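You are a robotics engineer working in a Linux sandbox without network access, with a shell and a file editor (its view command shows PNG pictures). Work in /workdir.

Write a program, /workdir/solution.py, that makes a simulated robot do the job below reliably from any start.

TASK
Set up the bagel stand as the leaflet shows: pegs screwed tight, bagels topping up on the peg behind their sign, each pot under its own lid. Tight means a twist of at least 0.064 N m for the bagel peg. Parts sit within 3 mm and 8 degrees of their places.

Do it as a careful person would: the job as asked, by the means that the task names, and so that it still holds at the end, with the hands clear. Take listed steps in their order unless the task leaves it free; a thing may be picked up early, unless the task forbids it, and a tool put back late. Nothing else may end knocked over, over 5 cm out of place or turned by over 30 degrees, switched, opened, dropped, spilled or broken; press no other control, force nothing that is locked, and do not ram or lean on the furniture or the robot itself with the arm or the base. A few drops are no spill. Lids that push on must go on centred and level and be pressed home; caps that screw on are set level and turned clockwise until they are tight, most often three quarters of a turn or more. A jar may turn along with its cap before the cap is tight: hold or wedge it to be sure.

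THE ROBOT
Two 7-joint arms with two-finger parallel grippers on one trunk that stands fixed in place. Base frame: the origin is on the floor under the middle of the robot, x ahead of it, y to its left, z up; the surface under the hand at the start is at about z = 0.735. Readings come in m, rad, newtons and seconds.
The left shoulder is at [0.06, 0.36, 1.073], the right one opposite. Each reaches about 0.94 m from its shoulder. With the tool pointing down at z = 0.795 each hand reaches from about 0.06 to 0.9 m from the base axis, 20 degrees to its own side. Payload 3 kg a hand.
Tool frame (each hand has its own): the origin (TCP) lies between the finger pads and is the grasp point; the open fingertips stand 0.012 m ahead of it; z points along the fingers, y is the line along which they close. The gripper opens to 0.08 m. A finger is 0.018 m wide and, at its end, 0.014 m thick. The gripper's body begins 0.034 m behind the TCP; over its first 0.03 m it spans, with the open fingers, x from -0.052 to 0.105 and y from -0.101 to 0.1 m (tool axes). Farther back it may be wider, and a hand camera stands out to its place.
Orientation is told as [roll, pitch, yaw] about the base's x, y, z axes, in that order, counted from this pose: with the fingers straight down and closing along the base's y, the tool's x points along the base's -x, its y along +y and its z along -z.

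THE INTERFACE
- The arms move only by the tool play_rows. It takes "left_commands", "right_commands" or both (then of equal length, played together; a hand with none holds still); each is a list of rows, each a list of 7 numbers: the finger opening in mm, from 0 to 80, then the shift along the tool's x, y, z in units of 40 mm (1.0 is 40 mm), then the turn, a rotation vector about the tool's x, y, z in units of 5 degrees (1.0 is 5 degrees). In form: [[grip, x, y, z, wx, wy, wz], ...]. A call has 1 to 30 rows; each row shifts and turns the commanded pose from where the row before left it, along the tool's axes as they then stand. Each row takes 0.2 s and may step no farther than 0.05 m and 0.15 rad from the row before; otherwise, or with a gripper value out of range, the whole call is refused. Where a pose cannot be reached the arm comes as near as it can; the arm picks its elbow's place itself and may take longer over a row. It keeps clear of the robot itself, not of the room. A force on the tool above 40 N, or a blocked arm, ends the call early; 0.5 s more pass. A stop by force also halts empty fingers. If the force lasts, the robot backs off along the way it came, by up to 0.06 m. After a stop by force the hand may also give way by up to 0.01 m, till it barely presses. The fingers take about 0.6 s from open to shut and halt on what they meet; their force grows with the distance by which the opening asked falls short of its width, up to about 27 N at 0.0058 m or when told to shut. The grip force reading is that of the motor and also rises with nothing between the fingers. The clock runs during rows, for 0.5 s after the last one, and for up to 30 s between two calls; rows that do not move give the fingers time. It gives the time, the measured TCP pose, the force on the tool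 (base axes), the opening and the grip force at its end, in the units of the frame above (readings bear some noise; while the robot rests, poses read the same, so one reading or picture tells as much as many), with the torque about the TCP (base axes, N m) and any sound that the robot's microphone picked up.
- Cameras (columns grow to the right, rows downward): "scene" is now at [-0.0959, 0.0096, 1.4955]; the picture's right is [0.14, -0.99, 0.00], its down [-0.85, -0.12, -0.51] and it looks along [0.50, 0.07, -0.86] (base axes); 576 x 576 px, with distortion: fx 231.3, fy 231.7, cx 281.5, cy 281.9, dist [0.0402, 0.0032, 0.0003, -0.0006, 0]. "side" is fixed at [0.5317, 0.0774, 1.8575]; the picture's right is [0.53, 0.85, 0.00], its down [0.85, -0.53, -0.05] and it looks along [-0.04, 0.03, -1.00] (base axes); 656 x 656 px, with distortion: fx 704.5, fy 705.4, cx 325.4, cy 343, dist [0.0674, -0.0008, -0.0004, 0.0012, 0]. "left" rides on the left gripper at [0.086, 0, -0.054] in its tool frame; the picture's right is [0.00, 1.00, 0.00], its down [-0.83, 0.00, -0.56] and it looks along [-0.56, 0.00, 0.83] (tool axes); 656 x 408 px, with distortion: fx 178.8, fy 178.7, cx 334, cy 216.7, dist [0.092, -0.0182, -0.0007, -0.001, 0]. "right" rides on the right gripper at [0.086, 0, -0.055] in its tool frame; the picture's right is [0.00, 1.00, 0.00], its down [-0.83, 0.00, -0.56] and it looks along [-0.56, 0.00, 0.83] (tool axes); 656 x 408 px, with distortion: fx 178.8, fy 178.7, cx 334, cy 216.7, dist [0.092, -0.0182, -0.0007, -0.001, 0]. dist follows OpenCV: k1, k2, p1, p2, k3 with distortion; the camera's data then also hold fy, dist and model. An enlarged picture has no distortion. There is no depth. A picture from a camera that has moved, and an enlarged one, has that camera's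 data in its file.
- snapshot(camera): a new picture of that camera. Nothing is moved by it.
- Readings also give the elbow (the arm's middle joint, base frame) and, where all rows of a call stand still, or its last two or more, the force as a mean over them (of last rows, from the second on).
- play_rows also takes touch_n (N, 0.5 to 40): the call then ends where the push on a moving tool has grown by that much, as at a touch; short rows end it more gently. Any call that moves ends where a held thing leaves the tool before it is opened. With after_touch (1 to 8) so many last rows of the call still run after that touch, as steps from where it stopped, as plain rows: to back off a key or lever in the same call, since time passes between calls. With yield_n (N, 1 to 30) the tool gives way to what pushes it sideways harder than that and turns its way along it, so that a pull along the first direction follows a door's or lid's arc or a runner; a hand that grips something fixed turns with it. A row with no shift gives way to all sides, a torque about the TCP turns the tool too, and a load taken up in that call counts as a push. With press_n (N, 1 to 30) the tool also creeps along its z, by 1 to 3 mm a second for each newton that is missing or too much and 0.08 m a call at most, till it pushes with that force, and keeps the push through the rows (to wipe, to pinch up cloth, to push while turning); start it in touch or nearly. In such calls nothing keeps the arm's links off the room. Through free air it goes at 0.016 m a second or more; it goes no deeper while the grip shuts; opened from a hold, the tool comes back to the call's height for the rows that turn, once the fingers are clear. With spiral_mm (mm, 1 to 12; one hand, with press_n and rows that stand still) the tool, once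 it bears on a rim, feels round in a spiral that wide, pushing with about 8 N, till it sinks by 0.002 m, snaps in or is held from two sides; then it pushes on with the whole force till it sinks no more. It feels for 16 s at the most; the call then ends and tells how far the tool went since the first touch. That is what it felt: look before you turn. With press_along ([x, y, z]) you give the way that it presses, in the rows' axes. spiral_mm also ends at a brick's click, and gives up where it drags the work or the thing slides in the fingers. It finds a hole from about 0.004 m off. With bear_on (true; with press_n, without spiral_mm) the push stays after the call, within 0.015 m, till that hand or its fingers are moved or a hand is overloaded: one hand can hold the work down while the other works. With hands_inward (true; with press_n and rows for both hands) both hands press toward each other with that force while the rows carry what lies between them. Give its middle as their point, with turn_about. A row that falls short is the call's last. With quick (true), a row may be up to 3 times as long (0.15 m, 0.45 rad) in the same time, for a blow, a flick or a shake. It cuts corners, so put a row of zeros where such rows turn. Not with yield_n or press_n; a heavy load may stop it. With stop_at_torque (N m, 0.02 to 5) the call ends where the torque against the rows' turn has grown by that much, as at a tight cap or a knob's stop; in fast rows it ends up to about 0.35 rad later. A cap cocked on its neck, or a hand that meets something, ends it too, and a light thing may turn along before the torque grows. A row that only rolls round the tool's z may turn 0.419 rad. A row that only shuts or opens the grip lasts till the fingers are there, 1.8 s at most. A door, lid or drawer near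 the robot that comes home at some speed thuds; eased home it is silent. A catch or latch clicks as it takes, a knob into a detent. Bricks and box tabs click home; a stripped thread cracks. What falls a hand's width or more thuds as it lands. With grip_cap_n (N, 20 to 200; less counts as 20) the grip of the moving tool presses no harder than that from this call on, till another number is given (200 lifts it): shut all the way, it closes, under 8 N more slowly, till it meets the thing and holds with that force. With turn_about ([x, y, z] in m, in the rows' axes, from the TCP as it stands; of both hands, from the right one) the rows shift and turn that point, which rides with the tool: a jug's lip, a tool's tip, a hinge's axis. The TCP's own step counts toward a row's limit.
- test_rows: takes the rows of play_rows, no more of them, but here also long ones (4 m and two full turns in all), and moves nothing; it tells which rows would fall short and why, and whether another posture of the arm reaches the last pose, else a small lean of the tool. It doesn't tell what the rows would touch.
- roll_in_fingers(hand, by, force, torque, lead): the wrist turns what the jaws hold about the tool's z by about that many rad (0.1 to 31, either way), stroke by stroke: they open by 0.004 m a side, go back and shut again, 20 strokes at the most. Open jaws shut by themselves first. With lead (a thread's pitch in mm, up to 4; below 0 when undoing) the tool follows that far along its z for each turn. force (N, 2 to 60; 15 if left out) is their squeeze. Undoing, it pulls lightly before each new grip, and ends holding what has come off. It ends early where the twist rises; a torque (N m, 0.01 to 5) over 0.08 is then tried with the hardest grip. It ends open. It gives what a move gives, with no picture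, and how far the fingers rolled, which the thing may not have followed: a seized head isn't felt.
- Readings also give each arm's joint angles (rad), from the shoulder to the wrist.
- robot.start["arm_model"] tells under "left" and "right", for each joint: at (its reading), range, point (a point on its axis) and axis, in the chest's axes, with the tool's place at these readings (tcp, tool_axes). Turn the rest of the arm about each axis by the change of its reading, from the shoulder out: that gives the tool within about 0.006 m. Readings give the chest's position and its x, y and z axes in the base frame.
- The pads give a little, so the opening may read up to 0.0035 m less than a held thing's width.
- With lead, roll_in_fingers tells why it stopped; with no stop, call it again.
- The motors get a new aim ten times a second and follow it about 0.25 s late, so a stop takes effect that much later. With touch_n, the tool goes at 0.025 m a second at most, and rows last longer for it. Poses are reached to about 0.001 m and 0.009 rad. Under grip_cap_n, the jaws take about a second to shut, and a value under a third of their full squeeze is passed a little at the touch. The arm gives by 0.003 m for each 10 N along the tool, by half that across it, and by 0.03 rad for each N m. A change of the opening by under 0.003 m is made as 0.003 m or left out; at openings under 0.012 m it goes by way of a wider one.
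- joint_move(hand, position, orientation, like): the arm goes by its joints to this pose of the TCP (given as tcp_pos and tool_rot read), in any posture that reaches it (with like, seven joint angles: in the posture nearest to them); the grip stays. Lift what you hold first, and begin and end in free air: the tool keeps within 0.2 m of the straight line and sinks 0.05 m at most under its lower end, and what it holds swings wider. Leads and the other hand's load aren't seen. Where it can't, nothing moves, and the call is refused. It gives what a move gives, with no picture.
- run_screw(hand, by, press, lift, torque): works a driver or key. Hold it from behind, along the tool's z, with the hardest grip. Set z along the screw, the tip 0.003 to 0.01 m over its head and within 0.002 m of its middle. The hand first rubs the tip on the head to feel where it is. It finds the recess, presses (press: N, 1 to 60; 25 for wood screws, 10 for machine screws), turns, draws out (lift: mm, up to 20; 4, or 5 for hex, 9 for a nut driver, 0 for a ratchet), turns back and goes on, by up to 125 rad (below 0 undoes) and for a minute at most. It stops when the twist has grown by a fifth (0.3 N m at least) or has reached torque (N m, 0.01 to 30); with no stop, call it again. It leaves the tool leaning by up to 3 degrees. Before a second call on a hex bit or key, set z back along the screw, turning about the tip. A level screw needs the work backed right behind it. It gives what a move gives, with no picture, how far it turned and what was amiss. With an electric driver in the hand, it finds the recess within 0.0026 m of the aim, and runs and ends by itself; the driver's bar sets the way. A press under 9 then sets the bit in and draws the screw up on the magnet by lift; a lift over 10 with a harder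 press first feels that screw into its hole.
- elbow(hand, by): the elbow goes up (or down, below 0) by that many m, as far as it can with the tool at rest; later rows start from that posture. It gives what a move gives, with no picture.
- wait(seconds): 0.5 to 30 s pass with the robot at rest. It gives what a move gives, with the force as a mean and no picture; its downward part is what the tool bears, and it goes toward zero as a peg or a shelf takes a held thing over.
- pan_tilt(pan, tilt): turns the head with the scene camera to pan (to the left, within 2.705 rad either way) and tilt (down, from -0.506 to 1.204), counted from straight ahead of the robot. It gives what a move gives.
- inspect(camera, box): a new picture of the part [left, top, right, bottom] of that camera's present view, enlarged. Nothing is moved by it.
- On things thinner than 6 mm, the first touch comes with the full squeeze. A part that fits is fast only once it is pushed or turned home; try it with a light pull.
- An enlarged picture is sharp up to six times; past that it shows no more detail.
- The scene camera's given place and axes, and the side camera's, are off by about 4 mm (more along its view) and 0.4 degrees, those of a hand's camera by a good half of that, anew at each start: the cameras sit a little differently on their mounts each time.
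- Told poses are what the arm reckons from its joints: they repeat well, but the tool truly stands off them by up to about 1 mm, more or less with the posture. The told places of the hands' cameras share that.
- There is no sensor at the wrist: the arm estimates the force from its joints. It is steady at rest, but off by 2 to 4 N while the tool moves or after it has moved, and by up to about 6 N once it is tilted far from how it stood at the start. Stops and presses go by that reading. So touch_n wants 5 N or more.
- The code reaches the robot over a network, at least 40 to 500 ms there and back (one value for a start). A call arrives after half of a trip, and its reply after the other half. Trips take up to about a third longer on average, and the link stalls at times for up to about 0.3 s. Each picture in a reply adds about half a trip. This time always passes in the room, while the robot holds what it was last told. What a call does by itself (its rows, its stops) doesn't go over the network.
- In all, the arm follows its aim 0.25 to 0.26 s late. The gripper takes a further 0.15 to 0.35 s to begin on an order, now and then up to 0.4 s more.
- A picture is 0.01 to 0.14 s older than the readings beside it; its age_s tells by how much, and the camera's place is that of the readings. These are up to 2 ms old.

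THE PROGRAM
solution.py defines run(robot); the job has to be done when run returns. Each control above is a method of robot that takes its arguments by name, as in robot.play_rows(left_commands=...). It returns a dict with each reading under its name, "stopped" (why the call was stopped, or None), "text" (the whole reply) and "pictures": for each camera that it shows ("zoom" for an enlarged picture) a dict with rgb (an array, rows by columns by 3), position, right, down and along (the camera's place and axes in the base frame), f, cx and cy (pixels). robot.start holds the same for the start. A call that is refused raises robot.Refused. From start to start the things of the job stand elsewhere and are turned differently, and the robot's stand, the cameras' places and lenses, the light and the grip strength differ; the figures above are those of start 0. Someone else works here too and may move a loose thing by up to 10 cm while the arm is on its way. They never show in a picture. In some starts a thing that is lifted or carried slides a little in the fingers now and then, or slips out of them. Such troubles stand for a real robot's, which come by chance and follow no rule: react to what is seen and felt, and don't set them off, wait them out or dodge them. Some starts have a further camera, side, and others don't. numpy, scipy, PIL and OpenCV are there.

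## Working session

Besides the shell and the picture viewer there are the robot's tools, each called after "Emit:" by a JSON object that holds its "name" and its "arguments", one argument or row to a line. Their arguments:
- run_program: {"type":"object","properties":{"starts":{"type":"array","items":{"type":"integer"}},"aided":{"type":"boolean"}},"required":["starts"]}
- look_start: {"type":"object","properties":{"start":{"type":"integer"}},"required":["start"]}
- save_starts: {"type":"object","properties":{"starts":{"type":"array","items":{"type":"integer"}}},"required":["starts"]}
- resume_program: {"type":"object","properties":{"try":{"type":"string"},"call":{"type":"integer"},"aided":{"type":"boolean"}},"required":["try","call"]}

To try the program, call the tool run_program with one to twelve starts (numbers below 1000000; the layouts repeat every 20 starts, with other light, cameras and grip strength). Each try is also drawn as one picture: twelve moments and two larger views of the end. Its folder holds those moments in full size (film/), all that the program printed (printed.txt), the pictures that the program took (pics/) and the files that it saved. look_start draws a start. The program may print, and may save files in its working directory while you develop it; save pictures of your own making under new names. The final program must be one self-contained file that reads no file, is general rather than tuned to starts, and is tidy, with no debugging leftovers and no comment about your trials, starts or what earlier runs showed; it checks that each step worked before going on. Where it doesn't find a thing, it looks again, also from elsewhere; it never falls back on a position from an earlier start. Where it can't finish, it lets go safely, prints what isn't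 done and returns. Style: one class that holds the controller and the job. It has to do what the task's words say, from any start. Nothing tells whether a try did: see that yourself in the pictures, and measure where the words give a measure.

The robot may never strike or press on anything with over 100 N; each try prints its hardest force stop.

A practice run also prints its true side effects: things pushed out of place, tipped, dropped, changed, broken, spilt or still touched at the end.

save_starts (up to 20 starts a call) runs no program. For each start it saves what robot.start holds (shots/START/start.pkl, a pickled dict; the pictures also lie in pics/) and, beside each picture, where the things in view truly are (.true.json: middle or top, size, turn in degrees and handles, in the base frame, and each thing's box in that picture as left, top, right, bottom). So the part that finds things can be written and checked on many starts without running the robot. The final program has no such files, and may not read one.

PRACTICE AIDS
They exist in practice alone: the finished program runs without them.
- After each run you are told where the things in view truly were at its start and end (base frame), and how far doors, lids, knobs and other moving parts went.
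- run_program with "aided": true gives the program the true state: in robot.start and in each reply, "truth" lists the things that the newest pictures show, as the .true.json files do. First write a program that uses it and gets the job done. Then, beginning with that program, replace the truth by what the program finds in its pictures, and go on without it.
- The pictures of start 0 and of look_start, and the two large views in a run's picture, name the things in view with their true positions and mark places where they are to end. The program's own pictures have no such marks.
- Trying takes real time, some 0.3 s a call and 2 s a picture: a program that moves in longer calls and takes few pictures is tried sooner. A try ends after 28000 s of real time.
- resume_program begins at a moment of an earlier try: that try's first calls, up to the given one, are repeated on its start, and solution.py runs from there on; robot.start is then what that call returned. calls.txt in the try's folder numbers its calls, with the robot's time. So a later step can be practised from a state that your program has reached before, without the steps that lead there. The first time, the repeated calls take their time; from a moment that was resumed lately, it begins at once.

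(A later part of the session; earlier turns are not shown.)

Emit:
{"name": "run_program", "arguments": {
  "starts": [132,133,134,135,136,137,138,139,140,141,142,146]
}}

```text
start 132: the program ran to its end; ended at 1013 s after 618 calls; force stops 0; side effects: none; picture: runs/028_start132/film.png
truly, at the start (base frame, m): bagel board middle [0.575, 0.225, 0.751], turned -177.0 degrees; sesame bagel middle [0.533, 0.517, 0.752], turned -81.0 degrees; sesame bagel middle [0.433, 0.591, 0.752], turned -11.0 degrees; sesame bagel middle [0.633, 0.444, 0.752], turned 59.0 degrees; sesame sign middle [0.551, -0.085, 0.752], turned -91.0 degrees; poppy bagel middle [0.607, 0.618, 0.752], turned -56.0 degrees; poppy bagel middle [0.446, 0.504, 0.752], turned 14.0 degrees; poppy bagel middle [0.546, 0.43, 0.752], turned 84.0 degrees; poppy sign middle [0.459, -0.249, 0.752], turned -80.0 degrees; onion bagel middle [0.459, 0.417, 0.752], turned -31.0 degrees; onion bagel middle [0.52, 0.604, 0.752], turned 39.0 degrees; onion bagel middle [0.62, 0.531, 0.752], turned 109.0 degrees; onion sign middle [0.554, 0.027, 0.752], turned -131.0 degrees; blue spread pot middle [0.516, -0.161, 0.752], turned -70.0 degrees; blue pot lid middle [0.462, -0.087, 0.748], turned -88.0 degrees; green spread pot middle [0.49, -0.012, 0.752], turned -92.0 degrees
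truly, at the end (base frame, m): bagel board middle [0.574, 0.224, 0.751], turned -178.0 degrees; sesame bagel middle [0.676, 0.174, 0.802], turned -108.0 degrees; sesame bagel middle [0.675, 0.174, 0.822], turned -39.0 degrees; sesame bagel middle [0.676, 0.174, 0.782], turned 46.0 degrees; sesame sign middle [0.673, 0.234, 0.77], turned -178.0 degrees; poppy bagel middle [0.576, 0.168, 0.802], turned -170.0 degrees; poppy bagel middle [0.575, 0.169, 0.822], turned -13.0 degrees; poppy bagel middle [0.576, 0.169, 0.782], turned 26.0 degrees; poppy sign middle [0.573, 0.23, 0.77], turned 2.0 degrees; onion bagel middle [0.477, 0.164, 0.822], turned -58.0 degrees; onion bagel middle [0.476, 0.164, 0.802], turned -29.0 degrees; onion bagel middle [0.476, 0.165, 0.782], turned 52.0 degrees; onion sign middle [0.474, 0.226, 0.77], turned -178.0 degrees; blue spread pot middle [0.621, 0.286, 0.77], turned -23.0 degrees; blue pot lid middle [0.622, 0.286, 0.794], turned -40.0 degrees; green spread pot middle [0.521, 0.282, 0.77], turned -171.0 degrees
the bagel stand is set up

start 133: the program ran to its end; ended at 1056 s after 653 calls; force stops 0; side effects: none; picture: runs/028_start133/film.png
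truly, at the start (base frame, m): bagel board middle [0.599, 0.226, 0.751], turned 170.0 degrees; sesame bagel middle [0.612, 0.532, 0.752], turned -88.0 degrees; sesame bagel middle [0.521, 0.617, 0.752], turned -18.0 degrees; sesame bagel middle [0.703, 0.447, 0.752], turned 52.0 degrees; sesame sign middle [0.732, 0.045, 0.752], turned -81.0 degrees; poppy bagel middle [0.697, 0.622, 0.752], turned -63.0 degrees; poppy bagel middle [0.524, 0.529, 0.752], turned 7.0 degrees; poppy bagel middle [0.615, 0.444, 0.752], turned 77.0 degrees; poppy sign middle [0.704, -0.175, 0.752], turned -135.0 degrees; onion bagel middle [0.527, 0.441, 0.752], turned -38.0 degrees; onion bagel middle [0.609, 0.62, 0.752], turned 32.0 degrees; onion bagel middle [0.7, 0.534, 0.752], turned 102.0 degrees; onion sign middle [0.632, 0.024, 0.752], turned -96.0 degrees; blue spread pot middle [0.544, -0.051, 0.752], turned -97.0 degrees; blue pot lid middle [0.46, 0.036, 0.748], turned -66.0 degrees; green spread pot middle [0.58, 0.027, 0.752], turned -81.0 degrees
truly, at the end (base frame, m): bagel board middle [0.596, 0.226, 0.751], turned 169.0 degrees; sesame bagel middle [0.683, 0.153, 0.802], turned -114.0 degrees; sesame bagel middle [0.683, 0.152, 0.782], turned -44.0 degrees; sesame bagel middle [0.682, 0.152, 0.822], turned 41.0 degrees; sesame sign middle [0.695, 0.212, 0.77], turned 169.0 degrees; poppy bagel middle [0.585, 0.172, 0.822], turned -104.0 degrees; poppy bagel middle [0.584, 0.172, 0.802], turned -64.0 degrees; poppy bagel middle [0.584, 0.171, 0.782], turned 21.0 degrees; poppy sign middle [0.596, 0.231, 0.77], turned 169.0 degrees; onion bagel middle [0.486, 0.191, 0.782], turned -108.0 degrees; onion bagel middle [0.487, 0.191, 0.802], turned -41.0 degrees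; onion bagel middle [0.487, 0.192, 0.822], turned 60.0 degrees; onion sign middle [0.499, 0.249, 0.77], turned 169.0 degrees; blue spread pot middle [0.657, 0.275, 0.77], turned -63.0 degrees; blue pot lid middle [0.657, 0.275, 0.794], turned -32.0 degrees; green spread pot middle [0.558, 0.295, 0.77], turned -48.0 degrees
the bagel stand is set up

start 134: the program ran to its end; ended at 1272 s after 732 calls; force stops 0; side effects: none; picture: runs/028_start134/film.png
truly, at the start (base frame, m): bagel board middle [0.476, 0.163, 0.751], turned 169.0 degrees; sesame bagel middle [0.476, 0.496, 0.752], turned -113.0 degrees; sesame bagel middle [0.429, 0.612, 0.752], turned -43.0 degrees; sesame bagel middle [0.523, 0.381, 0.752], turned 27.0 degrees; sesame sign middle [0.512, -0.071, 0.752], turned -85.0 degrees; poppy bagel middle [0.591, 0.543, 0.752], turned -88.0 degrees; poppy bagel middle [0.395, 0.531, 0.752], turned -18.0 degrees; poppy bagel middle [0.442, 0.415, 0.752], turned 52.0 degrees; poppy sign middle [0.506, -0.19, 0.752], turned -86.0 degrees; onion bagel middle [0.361, 0.45, 0.752], turned -63.0 degrees; onion bagel middle [0.51, 0.578, 0.752], turned 7.0 degrees; onion bagel middle [0.557, 0.462, 0.752], turned 77.0 degrees; onion sign middle [0.413, 0.013, 0.752], turned -1.0 degrees; blue spread pot middle [0.428, -0.123, 0.752], turned -108.0 degrees; blue pot lid middle [0.313, -0.028, 0.748], turned 16.0 degrees; green spread pot middle [0.415, -0.034, 0.752], turned -98.0 degrees
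truly, at the end (base frame, m): bagel board middle [0.476, 0.161, 0.751], turned 169.0 degrees; sesame bagel middle [0.563, 0.088, 0.822], turned -154.0 degrees; sesame bagel middle [0.563, 0.087, 0.802], turned -128.0 degrees; sesame bagel middle [0.563, 0.088, 0.782], turned 17.0 degrees; sesame sign middle [0.574, 0.148, 0.77], turned 169.0 degrees; poppy bagel middle [0.465, 0.108, 0.782], turned 157.0 degrees; poppy bagel middle [0.465, 0.108, 0.802], turned 136.0 degrees; poppy bagel middle [0.465, 0.107, 0.822], turned 12.0 degrees; poppy sign middle [0.477, 0.167, 0.77], turned -11.0 degrees; onion bagel middle [0.369, 0.126, 0.822], turned -119.0 degrees; onion bagel middle [0.366, 0.126, 0.802], turned -125.0 degrees; onion bagel middle [0.366, 0.126, 0.782], turned -71.0 degrees; onion sign middle [0.379, 0.184, 0.77], turned 169.0 degrees; blue spread pot middle [0.536, 0.211, 0.77], turned 166.0 degrees; blue pot lid middle [0.536, 0.21, 0.794], turned 49.0 degrees; green spread pot middle [0.438, 0.229, 0.77], turned -64.0 degrees
the bagel stand is set up

start 135: the program ran to its end; ended at 1201 s after 609 calls; force stops 0; side effects: none; picture: runs/028_start135/film.png
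truly, at the start (base frame, m): bagel board middle [0.554, 0.146, 0.751], turned -153.0 degrees; sesame bagel middle [0.575, 0.51, 0.752], turned -104.0 degrees; sesame bagel middle [0.512, 0.616, 0.752], turned -34.0 degrees; sesame bagel middle [0.639, 0.403, 0.752], turned 36.0 degrees; sesame sign middle [0.593, -0.147, 0.752], turned -76.0 degrees; poppy bagel middle [0.682, 0.573, 0.752], turned -79.0 degrees; poppy bagel middle [0.49, 0.531, 0.752], turned -9.0 degrees; poppy bagel middle [0.554, 0.424, 0.752], turned 61.0 degrees; poppy sign middle [0.572, -0.258, 0.752], turned -73.0 degrees; onion bagel middle [0.468, 0.446, 0.752], turned -54.0 degrees; onion bagel middle [0.597, 0.595, 0.752], turned 16.0 degrees; onion bagel middle [0.661, 0.488, 0.752], turned 86.0 degrees; onion sign middle [0.581, -0.053, 0.752], turned 83.0 degrees; blue spread pot middle [0.523, -0.161, 0.752], turned -90.0 degrees; blue pot lid middle [0.413, -0.056, 0.748], turned -9.0 degrees; green spread pot middle [0.523, -0.078, 0.752], turned -136.0 degrees
truly, at the end (base frame, m): bagel board middle [0.553, 0.145, 0.751], turned -153.0 degrees; sesame bagel middle [0.668, 0.142, 0.802], turned -18.0 degrees; sesame bagel middle [0.668, 0.142, 0.822], turned -67.0 degrees; sesame bagel middle [0.668, 0.142, 0.782], turned 123.0 degrees; sesame sign middle [0.64, 0.196, 0.77], turned 27.0 degrees; poppy bagel middle [0.58, 0.096, 0.822], turned -112.0 degrees; poppy bagel middle [0.579, 0.096, 0.802], turned -162.0 degrees; poppy bagel middle [0.579, 0.097, 0.782], turned -31.0 degrees; poppy sign middle [0.551, 0.15, 0.77], turned -153.0 degrees; onion bagel middle [0.491, 0.05, 0.822], turned -87.0 degrees; onion bagel middle [0.489, 0.049, 0.802], turned -18.0 degrees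; onion bagel middle [0.49, 0.05, 0.782], turned 52.0 degrees; onion sign middle [0.462, 0.104, 0.77], turned -153.0 degrees; blue spread pot middle [0.571, 0.221, 0.77], turned -62.0 degrees; blue pot lid middle [0.571, 0.22, 0.794], turned 18.0 degrees; green spread pot middle [0.482, 0.175, 0.77], turned -123.0 degrees
the bagel stand is set up

start 136: the program ran to its end; ended at 1382 s after 741 calls; force stops 0; side effects: none; picture: runs/028_start136/film.png
truly, at the start (base frame, m): bagel board middle [0.604, 0.208, 0.751], turned -67.0 degrees; sesame bagel middle [0.643, 0.566, 0.752], turned -97.0 degrees; sesame bagel middle [0.567, 0.664, 0.752], turned -27.0 degrees; sesame bagel middle [0.72, 0.467, 0.752], turned 43.0 degrees; sesame sign middle [0.691, -0.098, 0.752], turned -111.0 degrees; poppy bagel middle [0.741, 0.642, 0.752], turned -72.0 degrees; poppy bagel middle [0.556, 0.576, 0.752], turned -2.0 degrees; poppy bagel middle [0.632, 0.478, 0.752], turned 68.0 degrees; poppy sign middle [0.599, -0.194, 0.752], turned -78.0 degrees; onion bagel middle [0.545, 0.489, 0.752], turned -47.0 degrees; onion bagel middle [0.654, 0.653, 0.752], turned 23.0 degrees; onion bagel middle [0.731, 0.555, 0.752], turned 93.0 degrees; onion sign middle [0.633, -0.034, 0.752], turned -104.0 degrees; blue spread pot middle [0.569, -0.1, 0.752], turned -126.0 degrees; blue pot lid middle [0.479, -0.019, 0.748], turned -85.0 degrees; green spread pot middle [0.564, -0.016, 0.752], turned -108.0 degrees
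truly, at the end (base frame, m): bagel board middle [0.603, 0.207, 0.751], turned -67.0 degrees; sesame bagel middle [0.616, 0.322, 0.822], turned -120.0 degrees; sesame bagel middle [0.615, 0.321, 0.802], turned -95.0 degrees; sesame bagel middle [0.616, 0.321, 0.782], turned 141.0 degrees; sesame sign middle [0.56, 0.298, 0.77], turned -68.0 degrees; poppy bagel middle [0.654, 0.228, 0.822], turned -110.0 degrees; poppy bagel middle [0.654, 0.228, 0.802], turned -160.0 degrees; poppy bagel middle [0.654, 0.229, 0.782], turned 135.0 degrees; poppy sign middle [0.598, 0.206, 0.77], turned -67.0 degrees; onion bagel middle [0.692, 0.134, 0.782], turned -85.0 degrees; onion bagel middle [0.693, 0.135, 0.822], turned -31.0 degrees; onion bagel middle [0.693, 0.135, 0.802], turned 56.0 degrees; onion sign middle [0.637, 0.113, 0.77], turned 113.0 degrees; blue spread pot middle [0.529, 0.232, 0.77], turned -103.0 degrees; blue pot lid middle [0.529, 0.233, 0.794], turned -79.0 degrees; green spread pot middle [0.568, 0.139, 0.77], turned -100.0 degrees
the bagel stand is set up

start 137: the program ran to its end; ended at 1134 s after 720 calls; force stops 0; side effects: none; picture: runs/028_start137/film.png
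truly, at the start (base frame, m): bagel board middle [0.558, 0.276, 0.751], turned 6.0 degrees; sesame bagel middle [0.557, 0.571, 0.752], turned -95.0 degrees; sesame bagel middle [0.477, 0.666, 0.752], turned -25.0 degrees; sesame bagel middle [0.637, 0.476, 0.752], turned 45.0 degrees; sesame sign middle [0.699, 0.011, 0.752], turned 65.0 degrees; poppy bagel middle [0.652, 0.651, 0.752], turned -70.0 degrees; poppy bagel middle [0.469, 0.578, 0.752], turned 0.0 degrees; poppy bagel middle [0.55, 0.483, 0.752], turned 70.0 degrees; poppy sign middle [0.668, -0.165, 0.752], turned 39.0 degrees; onion bagel middle [0.462, 0.491, 0.752], turned -45.0 degrees; onion bagel middle [0.564, 0.659, 0.752], turned 25.0 degrees; onion bagel middle [0.645, 0.564, 0.752], turned 95.0 degrees; onion sign middle [0.583, -0.06, 0.752], turned -97.0 degrees; blue spread pot middle [0.512, -0.128, 0.752], turned -90.0 degrees; blue pot lid middle [0.489, -0.04, 0.748], turned -109.0 degrees; green spread pot middle [0.519, 0.065, 0.752], turned -120.0 degrees
truly, at the end (base frame, m): bagel board middle [0.559, 0.277, 0.751], turned 6.0 degrees; sesame bagel middle [0.454, 0.322, 0.802], turned 122.0 degrees; sesame bagel middle [0.454, 0.32, 0.782], turned 116.0 degrees; sesame bagel middle [0.454, 0.321, 0.822], turned 21.0 degrees; sesame sign middle [0.46, 0.262, 0.77], turned 6.0 degrees; poppy bagel middle [0.553, 0.331, 0.782], turned -109.0 degrees; poppy bagel middle [0.555, 0.331, 0.802], turned -54.0 degrees; poppy bagel middle [0.552, 0.331, 0.822], turned 46.0 degrees; poppy sign middle [0.56, 0.272, 0.77], turned 6.0 degrees; onion bagel middle [0.654, 0.342, 0.822], turned -70.0 degrees; onion bagel middle [0.654, 0.342, 0.782], turned -17.0 degrees; onion bagel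 middle [0.654, 0.342, 0.802], turned 71.0 degrees; onion sign middle [0.658, 0.282, 0.77], turned -174.0 degrees; blue spread pot middle [0.516, 0.213, 0.77], turned -69.0 degrees; blue pot lid middle [0.517, 0.213, 0.794], turned -89.0 degrees; green spread pot middle [0.615, 0.223, 0.77], turned -99.0 degrees
the bagel stand is set up

start 138: the program ran to its end; ended at 1344 s after 668 calls; force stops 0; side effects: none; picture: runs/028_start138/film.png
truly, at the start (base frame, m): bagel board middle [0.602, 0.105, 0.751], turned -10.0 degrees; sesame bagel middle [0.551, 0.428, 0.752], turned -93.0 degrees; sesame bagel middle [0.467, 0.52, 0.752], turned -23.0 degrees; sesame bagel middle [0.635, 0.336, 0.752], turned 47.0 degrees; sesame sign middle [0.611, -0.209, 0.752], turned -111.0 degrees; poppy bagel middle [0.643, 0.512, 0.752], turned -68.0 degrees; poppy bagel middle [0.463, 0.432, 0.752], turned 2.0 degrees; poppy bagel middle [0.547, 0.34, 0.752], turned 72.0 degrees; poppy sign middle [0.606, -0.292, 0.752], turned 170.0 degrees; onion bagel middle [0.459, 0.344, 0.752], turned -43.0 degrees; onion bagel middle [0.555, 0.516, 0.752], turned 27.0 degrees; onion bagel middle [0.639, 0.424, 0.752], turned 97.0 degrees; onion sign middle [0.633, -0.12, 0.752], turned -87.0 degrees; blue spread pot middle [0.554, -0.193, 0.752], turned -88.0 degrees; blue pot lid middle [0.495, -0.103, 0.748], turned 26.0 degrees; green spread pot middle [0.576, -0.077, 0.752], turned -111.0 degrees
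truly, at the end (base frame, m): bagel board middle [0.602, 0.109, 0.751], turned -11.0 degrees; sesame bagel middle [0.515, 0.182, 0.802], turned -164.0 degrees; sesame bagel middle [0.515, 0.183, 0.822], turned -49.0 degrees; sesame bagel middle [0.516, 0.183, 0.782], turned -24.0 degrees; sesame sign middle [0.503, 0.124, 0.77], turned 169.0 degrees; poppy bagel middle [0.612, 0.163, 0.802], turned -64.0 degrees; poppy bagel middle [0.613, 0.163, 0.822], turned -24.0 degrees; poppy bagel middle [0.613, 0.162, 0.782], turned 18.0 degrees; poppy sign middle [0.602, 0.104, 0.77], turned 169.0 degrees; onion bagel middle [0.712, 0.141, 0.822], turned -56.0 degrees; onion bagel middle [0.712, 0.142, 0.802], turned -41.0 degrees; onion bagel middle [0.712, 0.143, 0.782], turned 55.0 degrees; onion sign middle [0.7, 0.084, 0.77], turned -11.0 degrees; blue spread pot middle [0.542, 0.06, 0.77], turned -71.0 degrees; blue pot lid middle [0.543, 0.061, 0.794], turned 29.0 degrees; green spread pot middle [0.64, 0.04, 0.77], turned -107.0 degrees
the bagel stand is set up

start 139: the program ran to its end; ended at 1063 s after 648 calls; force stops 0; side effects: none; picture: runs/028_start139/film.png
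truly, at the start (base frame, m): bagel board middle [0.434, 0.237, 0.751], turned 157.0 degrees; sesame bagel middle [0.402, 0.601, 0.752], turned -91.0 degrees; sesame bagel middle [0.316, 0.691, 0.752], turned -21.0 degrees; sesame bagel middle [0.488, 0.511, 0.752], turned 49.0 degrees; sesame sign middle [0.581, -0.028, 0.752], turned -67.0 degrees; poppy bagel middle [0.492, 0.687, 0.752], turned -66.0 degrees; poppy bagel middle [0.314, 0.603, 0.752], turned 4.0 degrees; poppy bagel middle [0.4, 0.513, 0.752], turned 74.0 degrees; poppy sign middle [0.404, -0.159, 0.752], turned -24.0 degrees; onion bagel middle [0.312, 0.515, 0.752], turned -41.0 degrees; onion bagel middle [0.404, 0.689, 0.752], turned 29.0 degrees; onion bagel middle [0.49, 0.599, 0.752], turned 99.0 degrees; onion sign middle [0.475, 0.019, 0.752], turned -101.0 degrees; blue spread pot middle [0.398, -0.046, 0.752], turned -88.0 degrees; blue pot lid middle [0.328, 0.018, 0.748], turned -81.0 degrees; green spread pot middle [0.413, 0.025, 0.752], turned -83.0 degrees
truly, at the end (base frame, m): bagel board middle [0.434, 0.236, 0.751], turned 157.0 degrees; sesame bagel middle [0.504, 0.146, 0.802], turned -159.0 degrees; sesame bagel middle [0.505, 0.145, 0.822], turned -104.0 degrees; sesame bagel middle [0.504, 0.146, 0.782], turned 11.0 degrees; sesame sign middle [0.528, 0.201, 0.77], turned 157.0 degrees; poppy bagel middle [0.412, 0.185, 0.782], turned 136.0 degrees; poppy bagel middle [0.413, 0.185, 0.822], turned -66.0 degrees; poppy bagel middle [0.413, 0.185, 0.802], turned -69.0 degrees; poppy sign middle [0.436, 0.241, 0.77], turned -23.0 degrees; onion bagel middle [0.321, 0.223, 0.822], turned -98.0 degrees; onion bagel middle [0.32, 0.223, 0.802], turned -83.0 degrees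; onion bagel middle [0.32, 0.224, 0.782], turned 2.0 degrees; onion sign middle [0.344, 0.28, 0.77], turned -23.0 degrees; blue spread pot middle [0.504, 0.271, 0.77], turned -66.0 degrees; blue pot lid middle [0.504, 0.272, 0.794], turned -44.0 degrees; green spread pot middle [0.412, 0.31, 0.77], turned -46.0 degrees
the bagel stand is set up

start 140: the program ran to its end; ended at 1076 s after 635 calls; force stops 0; side effects: none; picture: runs/028_start140/film.png
truly, at the start (base frame, m): bagel board middle [0.48, 0.133, 0.751], turned -168.0 degrees; sesame bagel middle [0.46, 0.448, 0.752], turned -89.0 degrees; sesame bagel middle [0.371, 0.535, 0.752], turned -19.0 degrees; sesame bagel middle [0.561, 0.359, 0.752], turned -133.0 degrees; sesame sign middle [0.603, -0.109, 0.752], turned -103.0 degrees; poppy bagel middle [0.547, 0.538, 0.752], turned -64.0 degrees; poppy bagel middle [0.372, 0.447, 0.752], turned 6.0 degrees; poppy bagel middle [0.462, 0.36, 0.752], turned 76.0 degrees; poppy sign middle [0.563, -0.176, 0.752], turned -112.0 degrees; onion bagel middle [0.374, 0.359, 0.752], turned -39.0 degrees; onion bagel middle [0.459, 0.536, 0.752], turned 31.0 degrees; onion bagel middle [0.548, 0.45, 0.752], turned 101.0 degrees; onion sign middle [0.61, -0.036, 0.752], turned -84.0 degrees; blue spread pot middle [0.464, -0.144, 0.752], turned -98.0 degrees; blue pot lid middle [0.349, -0.096, 0.748], turned -95.0 degrees; green spread pot middle [0.45, -0.051, 0.752], turned -71.0 degrees
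truly, at the end (base frame, m): bagel board middle [0.481, 0.132, 0.751], turned -168.0 degrees; sesame bagel middle [0.591, 0.098, 0.802], turned -104.0 degrees; sesame bagel middle [0.591, 0.099, 0.822], turned -82.0 degrees; sesame bagel middle [0.59, 0.099, 0.782], turned -135.0 degrees; sesame sign middle [0.578, 0.158, 0.77], turned -168.0 degrees; poppy bagel middle [0.491, 0.077, 0.802], turned -172.0 degrees; poppy bagel middle [0.493, 0.078, 0.822], turned -42.0 degrees; poppy bagel middle [0.493, 0.078, 0.782], turned 44.0 degrees; poppy sign middle [0.479, 0.137, 0.77], turned -168.0 degrees; onion bagel middle [0.396, 0.057, 0.822], turned -87.0 degrees; onion bagel middle [0.395, 0.056, 0.802], turned -32.0 degrees; onion bagel middle [0.395, 0.056, 0.782], turned 53.0 degrees; onion sign middle [0.381, 0.116, 0.77], turned 12.0 degrees; blue spread pot middle [0.518, 0.2, 0.77], turned -55.0 degrees; blue pot lid middle [0.519, 0.2, 0.794], turned -52.0 degrees; green spread pot middle [0.42, 0.179, 0.77], turned 47.0 degrees
the bagel stand is set up

start 141: the program ran to its end; ended at 1154 s after 708 calls; force stops 0; side effects: none; picture: runs/028_start141/film.png
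truly, at the start (base frame, m): bagel board middle [0.622, 0.217, 0.751], turned -78.0 degrees; sesame bagel middle [0.621, 0.565, 0.752], turned -90.0 degrees; sesame bagel middle [0.534, 0.653, 0.752], turned -20.0 degrees; sesame bagel middle [0.708, 0.476, 0.752], turned 50.0 degrees; sesame sign middle [0.67, -0.118, 0.752], turned -113.0 degrees; poppy bagel middle [0.71, 0.652, 0.752], turned -65.0 degrees; poppy bagel middle [0.533, 0.565, 0.752], turned 5.0 degrees; poppy bagel middle [0.62, 0.477, 0.752], turned 75.0 degrees; poppy sign middle [0.689, -0.197, 0.752], turned -178.0 degrees; onion bagel middle [0.532, 0.477, 0.752], turned -40.0 degrees; onion bagel middle [0.622, 0.653, 0.752], turned 30.0 degrees; onion bagel middle [0.709, 0.564, 0.752], turned 100.0 degrees; onion sign middle [0.814, 0.038, 0.752], turned -127.0 degrees; blue spread pot middle [0.608, -0.153, 0.752], turned -78.0 degrees; blue pot lid middle [0.486, -0.045, 0.748], turned -90.0 degrees; green spread pot middle [0.623, -0.038, 0.752], turned -109.0 degrees
truly, at the end (base frame, m): bagel board middle [0.621, 0.217, 0.751], turned -78.0 degrees; sesame bagel middle [0.653, 0.327, 0.802], turned -18.0 degrees; sesame bagel middle [0.654, 0.326, 0.822], turned -54.0 degrees; sesame bagel middle [0.653, 0.327, 0.782], turned 122.0 degrees; sesame sign middle [0.595, 0.314, 0.77], turned -78.0 degrees; poppy bagel middle [0.674, 0.23, 0.822], turned -97.0 degrees; poppy bagel middle [0.675, 0.229, 0.802], turned -88.0 degrees; poppy bagel middle [0.674, 0.229, 0.782], turned 42.0 degrees; poppy sign middle [0.616, 0.216, 0.77], turned 102.0 degrees; onion bagel middle [0.697, 0.13, 0.782], turned -162.0 degrees; onion bagel middle [0.696, 0.131, 0.822], turned -18.0 degrees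; onion bagel middle [0.697, 0.13, 0.802], turned 66.0 degrees; onion sign middle [0.638, 0.118, 0.77], turned -78.0 degrees; blue spread pot middle [0.553, 0.253, 0.77], turned -66.0 degrees; blue pot lid middle [0.553, 0.253, 0.794], turned -62.0 degrees; green spread pot middle [0.574, 0.155, 0.77], turned -96.0 degrees
the bagel stand is set up

start 142: the program ran to its end; ended at 1031 s after 646 calls; force stops 0; side effects: none; picture: runs/028_start142/film.png
truly, at the start (base frame, m): bagel board middle [0.516, 0.158, 0.751], turned 95.0 degrees; sesame bagel middle [0.538, 0.508, 0.752], turned -105.0 degrees; sesame bagel middle [0.476, 0.617, 0.752], turned -35.0 degrees; sesame bagel middle [0.599, 0.4, 0.752], turned 35.0 degrees; sesame sign middle [0.63, -0.185, 0.752], turned -60.0 degrees; poppy bagel middle [0.646, 0.57, 0.752], turned -80.0 degrees; poppy bagel middle [0.453, 0.532, 0.752], turned -10.0 degrees; poppy bagel middle [0.514, 0.424, 0.752], turned 60.0 degrees; poppy sign middle [0.666, -0.11, 0.752], turned -123.0 degrees; onion bagel middle [0.429, 0.447, 0.752], turned -55.0 degrees; onion bagel middle [0.561, 0.593, 0.752], turned 15.0 degrees; onion bagel middle [0.622, 0.485, 0.752], turned 85.0 degrees; onion sign middle [0.609, -0.047, 0.752], turned -79.0 degrees; blue spread pot middle [0.533, -0.2, 0.752], turned -74.0 degrees; blue pot lid middle [0.407, -0.052, 0.748], turned -96.0 degrees; green spread pot middle [0.506, -0.052, 0.752], turned -13.0 degrees
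truly, at the end (base frame, m): bagel board middle [0.517, 0.156, 0.751], turned 95.0 degrees; sesame bagel middle [0.47, 0.051, 0.802], turned -160.0 degrees; sesame bagel middle [0.473, 0.05, 0.822], turned -112.0 degrees; sesame bagel middle [0.47, 0.052, 0.782], turned -5.0 degrees; sesame sign middle [0.531, 0.057, 0.77], turned 95.0 degrees; poppy bagel middle [0.463, 0.151, 0.802], turned -44.0 degrees; poppy bagel middle [0.462, 0.151, 0.822], turned -64.0 degrees; poppy bagel middle [0.462, 0.151, 0.782], turned 125.0 degrees; poppy sign middle [0.522, 0.157, 0.77], turned -85.0 degrees; onion bagel middle [0.453, 0.251, 0.782], turned -64.0 degrees; onion bagel middle [0.454, 0.251, 0.822], turned -26.0 degrees; onion bagel middle [0.454, 0.25, 0.802], turned 48.0 degrees; onion sign middle [0.513, 0.256, 0.77], turned -85.0 degrees; blue spread pot middle [0.581, 0.112, 0.77], turned -54.0 degrees; blue pot lid middle [0.582, 0.113, 0.794], turned -91.0 degrees; green spread pot middle [0.573, 0.212, 0.77], turned 7.0 degrees
the bagel stand is set up

start 146: the program ran to its end; ended at 1264 s after 807 calls; force stops 0; side effects: none; picture: runs/028_start146/film.png
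truly, at the start (base frame, m): bagel board middle [0.646, 0.253, 0.751], turned -92.0 degrees; sesame bagel middle [0.626, 0.566, 0.752], turned -89.0 degrees; sesame bagel middle [0.537, 0.652, 0.752], turned -19.0 degrees; sesame bagel middle [0.716, 0.48, 0.752], turned 51.0 degrees; sesame sign middle [0.791, -0.028, 0.752], turned -115.0 degrees; poppy bagel middle [0.712, 0.656, 0.752], turned -64.0 degrees; poppy bagel middle [0.538, 0.564, 0.752], turned 6.0 degrees; poppy bagel middle [0.628, 0.478, 0.752], turned 76.0 degrees; poppy sign middle [0.705, -0.126, 0.752], turned -117.0 degrees; onion bagel middle [0.54, 0.476, 0.752], turned -39.0 degrees; onion bagel middle [0.624, 0.654, 0.752], turned 31.0 degrees; onion bagel middle [0.714, 0.568, 0.752], turned 101.0 degrees; onion sign middle [0.733, 0.049, 0.752], turned -68.0 degrees; blue spread pot middle [0.611, -0.102, 0.752], turned -114.0 degrees; blue pot lid middle [0.488, 0.126, 0.748], turned 84.0 degrees; green spread pot middle [0.618, -0.012, 0.752], turned -98.0 degrees
truly, at the end (base frame, m): bagel board middle [0.646, 0.252, 0.751], turned -93.0 degrees; sesame bagel middle [0.706, 0.349, 0.782], turned -4.0 degrees; sesame bagel middle [0.706, 0.348, 0.802], turned -22.0 degrees; sesame bagel middle [0.706, 0.35, 0.822], turned 33.0 degrees; sesame sign middle [0.646, 0.353, 0.77], turned -93.0 degrees; poppy bagel middle [0.701, 0.249, 0.822], turned -96.0 degrees; poppy bagel middle [0.702, 0.251, 0.802], turned -133.0 degrees; poppy bagel middle [0.701, 0.249, 0.782], turned 28.0 degrees; poppy sign middle [0.64, 0.253, 0.77], turned -93.0 degrees; onion bagel middle [0.697, 0.149, 0.782], turned -161.0 degrees; onion bagel middle [0.697, 0.149, 0.802], turned -3.0 degrees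; onion bagel middle [0.697, 0.151, 0.822], turned 65.0 degrees; onion sign middle [0.636, 0.153, 0.77], turned -93.0 degrees; blue spread pot middle [0.589, 0.305, 0.77], turned -56.0 degrees; blue pot lid middle [0.589, 0.305, 0.794], turned 115.0 degrees; green spread pot middle [0.584, 0.205, 0.77], turned -71.0 degrees
the bagel stand is set up
```

```bash
cd /workdir; cp solution.py dev/solution_028.py; grep -H REPORT runs/028_start*/log.txt | grep -v "set up" | cut -c14-130; grep -c "placed" runs/028_start*/log.txt | cut -c14- | tr '\n' ' '; ls runs/028_start132 runs/028_start132/film | grep -v state_ | tr '\n' ' '; grep -H -E "STOPPED" runs/028_start*/log.txt | grep -vE "left the tool|as much as was asked|twist|roll_in" | cut -c14-170 | head
```

```text
t132/log.txt:534 t=905 REPORT green pot: it slipped out of the fingers
t134/log.txt:223 t=591 REPORT onion bagel: the fingers missed it
t134/log.txt:275 t=660 REPORT onion bagel: the fingers missed it
t134/log.txt:589 t=1083 REPORT onion sign: it is not where it was
t136/log.txt:397 t=885 REPORT onion bagel: the fingers missed it
t137/log.txt:260 t=632 REPORT onion bagel: it slipped out of the fingers
t146/log.txt:548 t=948 REPORT onion bagel: the fingers missed it
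t146/log.txt:674 t=1102 REPORT onion sign: it slid in the fingers
t132/log.txt:19 t133/log.txt:19 t134/log.txt:19 t135/log.txt:19 t136/log.txt:19 t137/log.txt:19 t138/log.txt:19 t139/log.txt:19 t140/log.txt:19 t141/log.txt:20 t142/log.txt:19 t146/log.txt:19 runs/028_start132: calls.txt film film.png log.txt looks.pkl pics printed.txt solution.py  runs/028_start132/film: 00_0s.png 01_27s.png 02_47s.png 03_74s.png 04_178s.png 05_259s.png 06_330s.png 07_465s.png 08_574s.png 09_708s.png 10_831s.png 11_1013s.png 
```

View /workdir/runs/028_start142/film.png

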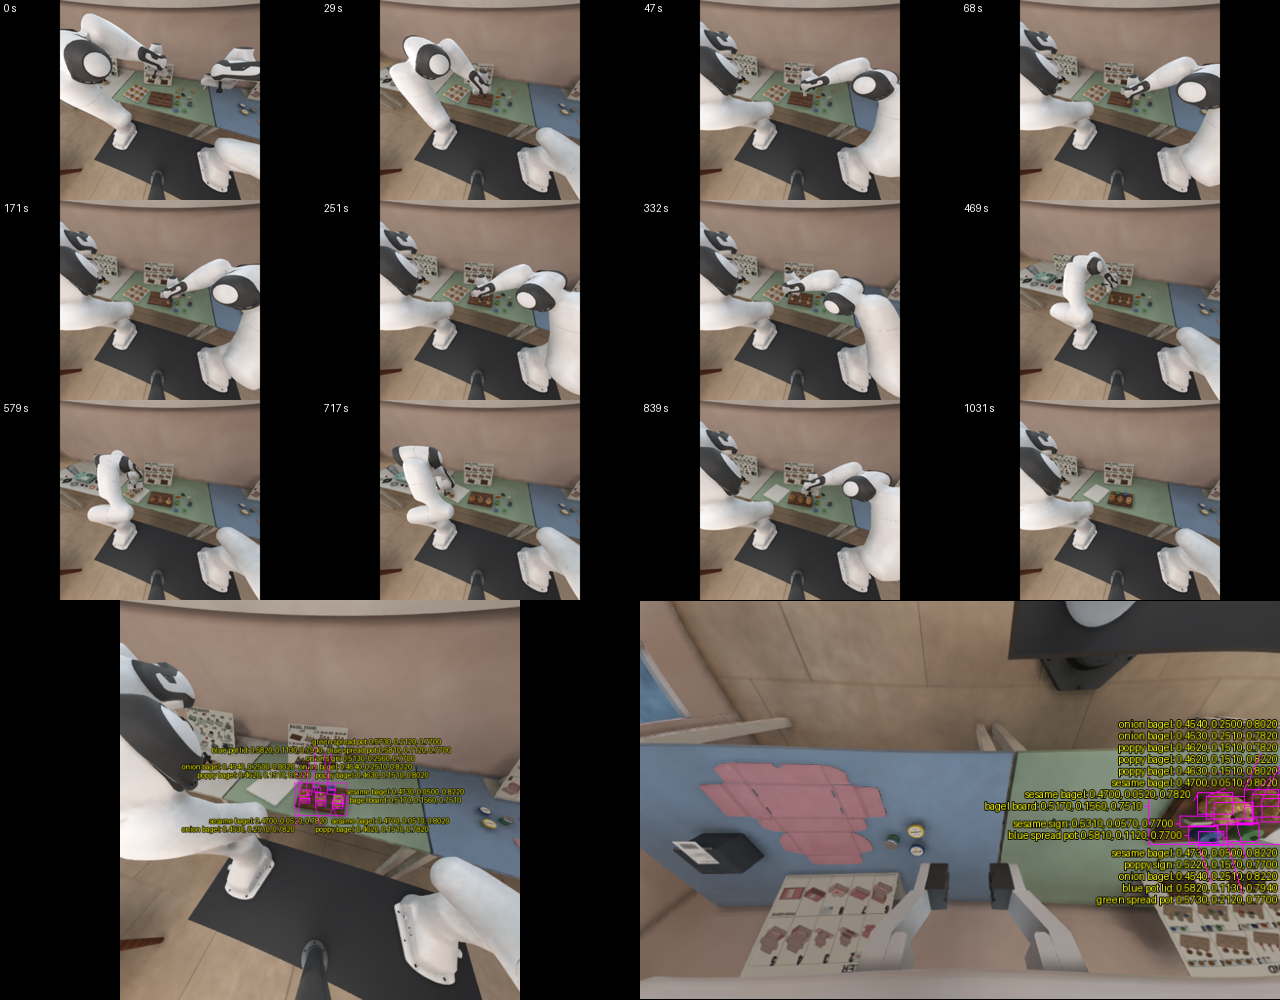

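```bash
cd /workdir; cat b.sh; wc -l dev/geo.py dev/vis.py dev/find.py dev/arm.py dev/job.py dev/dbg.py dev/xa.py; cat dev/geo.py
```

```text
#!/bin/bash
# b.sh extra...  -> solution.py
cd /workdir; cat dev/geo.py dev/vis.py dev/find.py dev/arm.py dev/job.py "$@" > solution.py; python -c "import ast;ast.parse(open('/workdir/solution.py').read())"
  149 dev/geo.py
  190 dev/vis.py
  146 dev/find.py
  104 dev/arm.py
 1013 dev/job.py
   50 dev/dbg.py
    7 dev/xa.py
 1659 total
"""Sets up the bagel stand: pegs, bagels, signs, pots and lids, in the leaflet's order."""
from functools import lru_cache
from types import SimpleNamespace as Record

import cv2
import numpy as np
from scipy.spatial import ConvexHull, cKDTree
from scipy.spatial.transform import Rotation

MM = 0.001
DEG = np.pi / 180
UP = np.array([0.0, 0.0, 1.0])
DOWN = np.diag([-1.0, 1.0, -1.0])  # the tool's axes at zero roll, pitch and yaw
TABLE = 0.735


# ---------------------------------------------------------------- poses

def spin(vector):
    return Rotation.from_rotvec(vector).as_matrix()


def spin_of(matrix):
    return Rotation.from_matrix(matrix).as_rotvec()


def frame(turn=np.eye(3), origin=(0, 0, 0)):
    pose = np.eye(4)
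    pose[:3, :3], pose[:3, 3] = turn, origin
    return pose


def inverse(pose):
    return frame(pose[:3, :3].T, -pose[:3, :3].T @ pose[:3, 3])


def apply(pose, points):
    return np.asarray(points) @ pose[:3, :3].T + pose[:3, 3]


def shifted(pose, by):
    return frame(pose[:3, :3], pose[:3, 3] + by)


def upright(origin, yaw=0.0):
    return frame(spin(yaw * UP), origin)


def tool_pose(origin, yaw, tilt=0.0):
    """Fingers down, closing along a level line; a tilt above zero lifts the camera's side."""
    return frame(spin(yaw * UP) @ DOWN @ spin([0, tilt, 0]), origin)


def yaw_of(pose):
    return np.arctan2(-pose[0, 1], pose[1, 1])


def wrap(angle):
    return (angle + np.pi) % (2 * np.pi) - np.pi


def length(vectors):
    return np.linalg.norm(vectors, axis=-1)


def dot(a, b):
    return (a * b).sum(-1)


def unit(vectors):
    return vectors / np.maximum(length(vectors), 1e-12)[..., None]


# ---------------------------------------------------------------- shapes of the things

def make_shape(profile, colours, core=None, grain=3.0):
    """A body whose profile (mm) is swept round the z axis, or round a flat rectangle of half sides core."""
    points, paints = [np.array(profile[0], float)], []
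    for index, (a, b) in enumerate(zip(profile, profile[1:])):
        count = int(np.ceil(length(np.subtract(b, a)) / grain))
        points += list(np.linspace(a, b, count + 1)[1:])
        paints += [colours.get(index, 0)] * count
    radius, height = np.array(points).T
    if core is None:
        angle = np.arange(48) * np.pi / 24
        outline = radius[:, None, None] * np.stack([np.cos(angle), np.sin(angle)], -1)
    else:
        corners = np.array([[1, -1], [1, 1], [-1, 1], [-1, -1], [1, -1]], float)
        sides = 2 * (np.array(core) + radius.max())
        ring = np.vstack([np.linspace(corners[i], corners[i + 1], int(sides[(i + 1) % 2] / grain) + 1,
                                      endpoint=False) for i in range(4)])
        outline = (radius[:, None, None] + core) * ring
    rings = np.dstack([outline, np.broadcast_to(height[:, None], outline.shape[:2])]) * MM
    ahead = np.roll(rings, -1, 1)
    areas = np.cross(ahead[1:] - rings[:-1], rings[1:] - ahead[:-1]) / 2
    number = np.arange(areas[..., 0].size).reshape(areas.shape[:2])
    starts = np.vstack([rings[1:-1].reshape(-1, 3), rings[:-1].reshape(-1, 3)])
    ends = np.vstack([ahead[1:-1].reshape(-1, 3), rings[1:].reshape(-1, 3)])
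    pairs = np.vstack([np.stack([number[:-1], number[1:]], -1).reshape(-1, 2),
                       np.stack([np.roll(number, 1, 1), number], -1).reshape(-1, 2)])
    normals = unit(areas.reshape(-1, 3))
    raster = np.zeros((int(height.max() * 4) + 80, int(radius.max() * 4) + 40), np.uint8)
    cv2.fillPoly(raster, [np.round(np.array(profile) * 4 + [0, 40]).astype(np.int32)], 1)
    field = cv2.distanceTransform(1 - raster, cv2.DIST_L2, 5) - cv2.distanceTransform(raster, cv2.DIST_L2, 5)
    vertices = rings.reshape(-1, 3)
    spread = np.unique(np.round(vertices / (max(grain, 4) * MM)), axis=0, return_index=True)[1]
    sizes = length(areas).ravel()
    chunks = [rings[radius > radius.max() / 2].reshape(-1, 3), rings[radius <= radius.max() / 2].reshape(-1, 3)]
    return Record(core=core, height=height.max() * MM, field=field * MM / 4,
                  cloud=vertices[spread], hull=vertices[ConvexHull(vertices).vertices],
                  chunks=[chunk[ConvexHull(chunk).vertices] for chunk in chunks],
                  faces=(rings[:-1] + rings[1:] + ahead[:-1] + ahead[1:]).reshape(-1, 3) / 4,
                  normals=normals, paints=np.repeat(paints, rings.shape[1]),
                  spots=np.searchsorted(np.cumsum(sizes), sizes.sum() * (np.arange(409) + 0.5) / 409),
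                  edges=(starts + ends) / 2, runs=unit(ends - starts), pairs=pairs,
                  sharp=(normals[pairs[:, 0]] * normals[pairs[:, 1]]).sum(1) < 0.3)


def distance_to(thing, points):
    """Signed distance from points to a thing's surface; true up to 10 mm."""
    shape, local = thing.shape, apply(inverse(thing.pose), points) / MM
    if shape.core is None:
        radius = np.hypot(local[..., 0], local[..., 1])
    else:
        radius = (np.abs(local[..., :2]) - shape.core).max(-1)
    rows = np.clip(local[..., 2] * 4 + 40.5, 0, shape.field.shape[0] - 1).astype(int)
    columns = np.clip(radius * 4 + 0.5, 0, shape.field.shape[1] - 1).astype(int)
    return shape.field[rows, columns]


def make_slab(half_x, half_y, height, bevel, grain, feet=0):
    r = half_y
    profile = [(0, feet), (r - bevel, feet), (r, feet + bevel), (r, height - bevel), (r - bevel, height), (0, height)]
    return make_shape(profile, {}, (half_x - half_y, 0), grain)


SHAPES = {
    "peg": make_shape([(0, 0), (20, 0), (20, 11.7), (18.7, 13), (6.5, 13), (6.5, 91), (3.5, 95), (0, 95)], {}),
    "bagel": make_shape([(19.4 + 10.3 * np.sin(a) * (1 + np.cos(a) ** 2 / 12), 10 - 10 * np.cos(a) * (1 + np.sin(a) ** 2 / 12))
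                         for a in np.arange(26) * np.pi / 12], {}),
    "sign": make_slab(25, 5, 34, 0.5, 2),
    "pot": make_shape([(0, 0), (22.5, 0), (24, 1.5), (24, 33), (23, 34), (20.5, 34), (20.5, 22), (0, 22)],
                      {5: 2, 6: 1}),
    "lid": make_shape([(0, 0), (18, 0), (20, 4), (20, 6), (25, 6), (25, 9), (15, 11.5), (6.5, 12), (7.5, 24),
                       (5, 27), (0, 27)], {}),
    "board": make_slab(150, 100, 25, 0.3, 6, feet=3),
    "tray": make_slab(130, 130, 7, 0.5, 8),
    "leaflet": make_slab(212, 150, 2, 0.2, 10),
}
```

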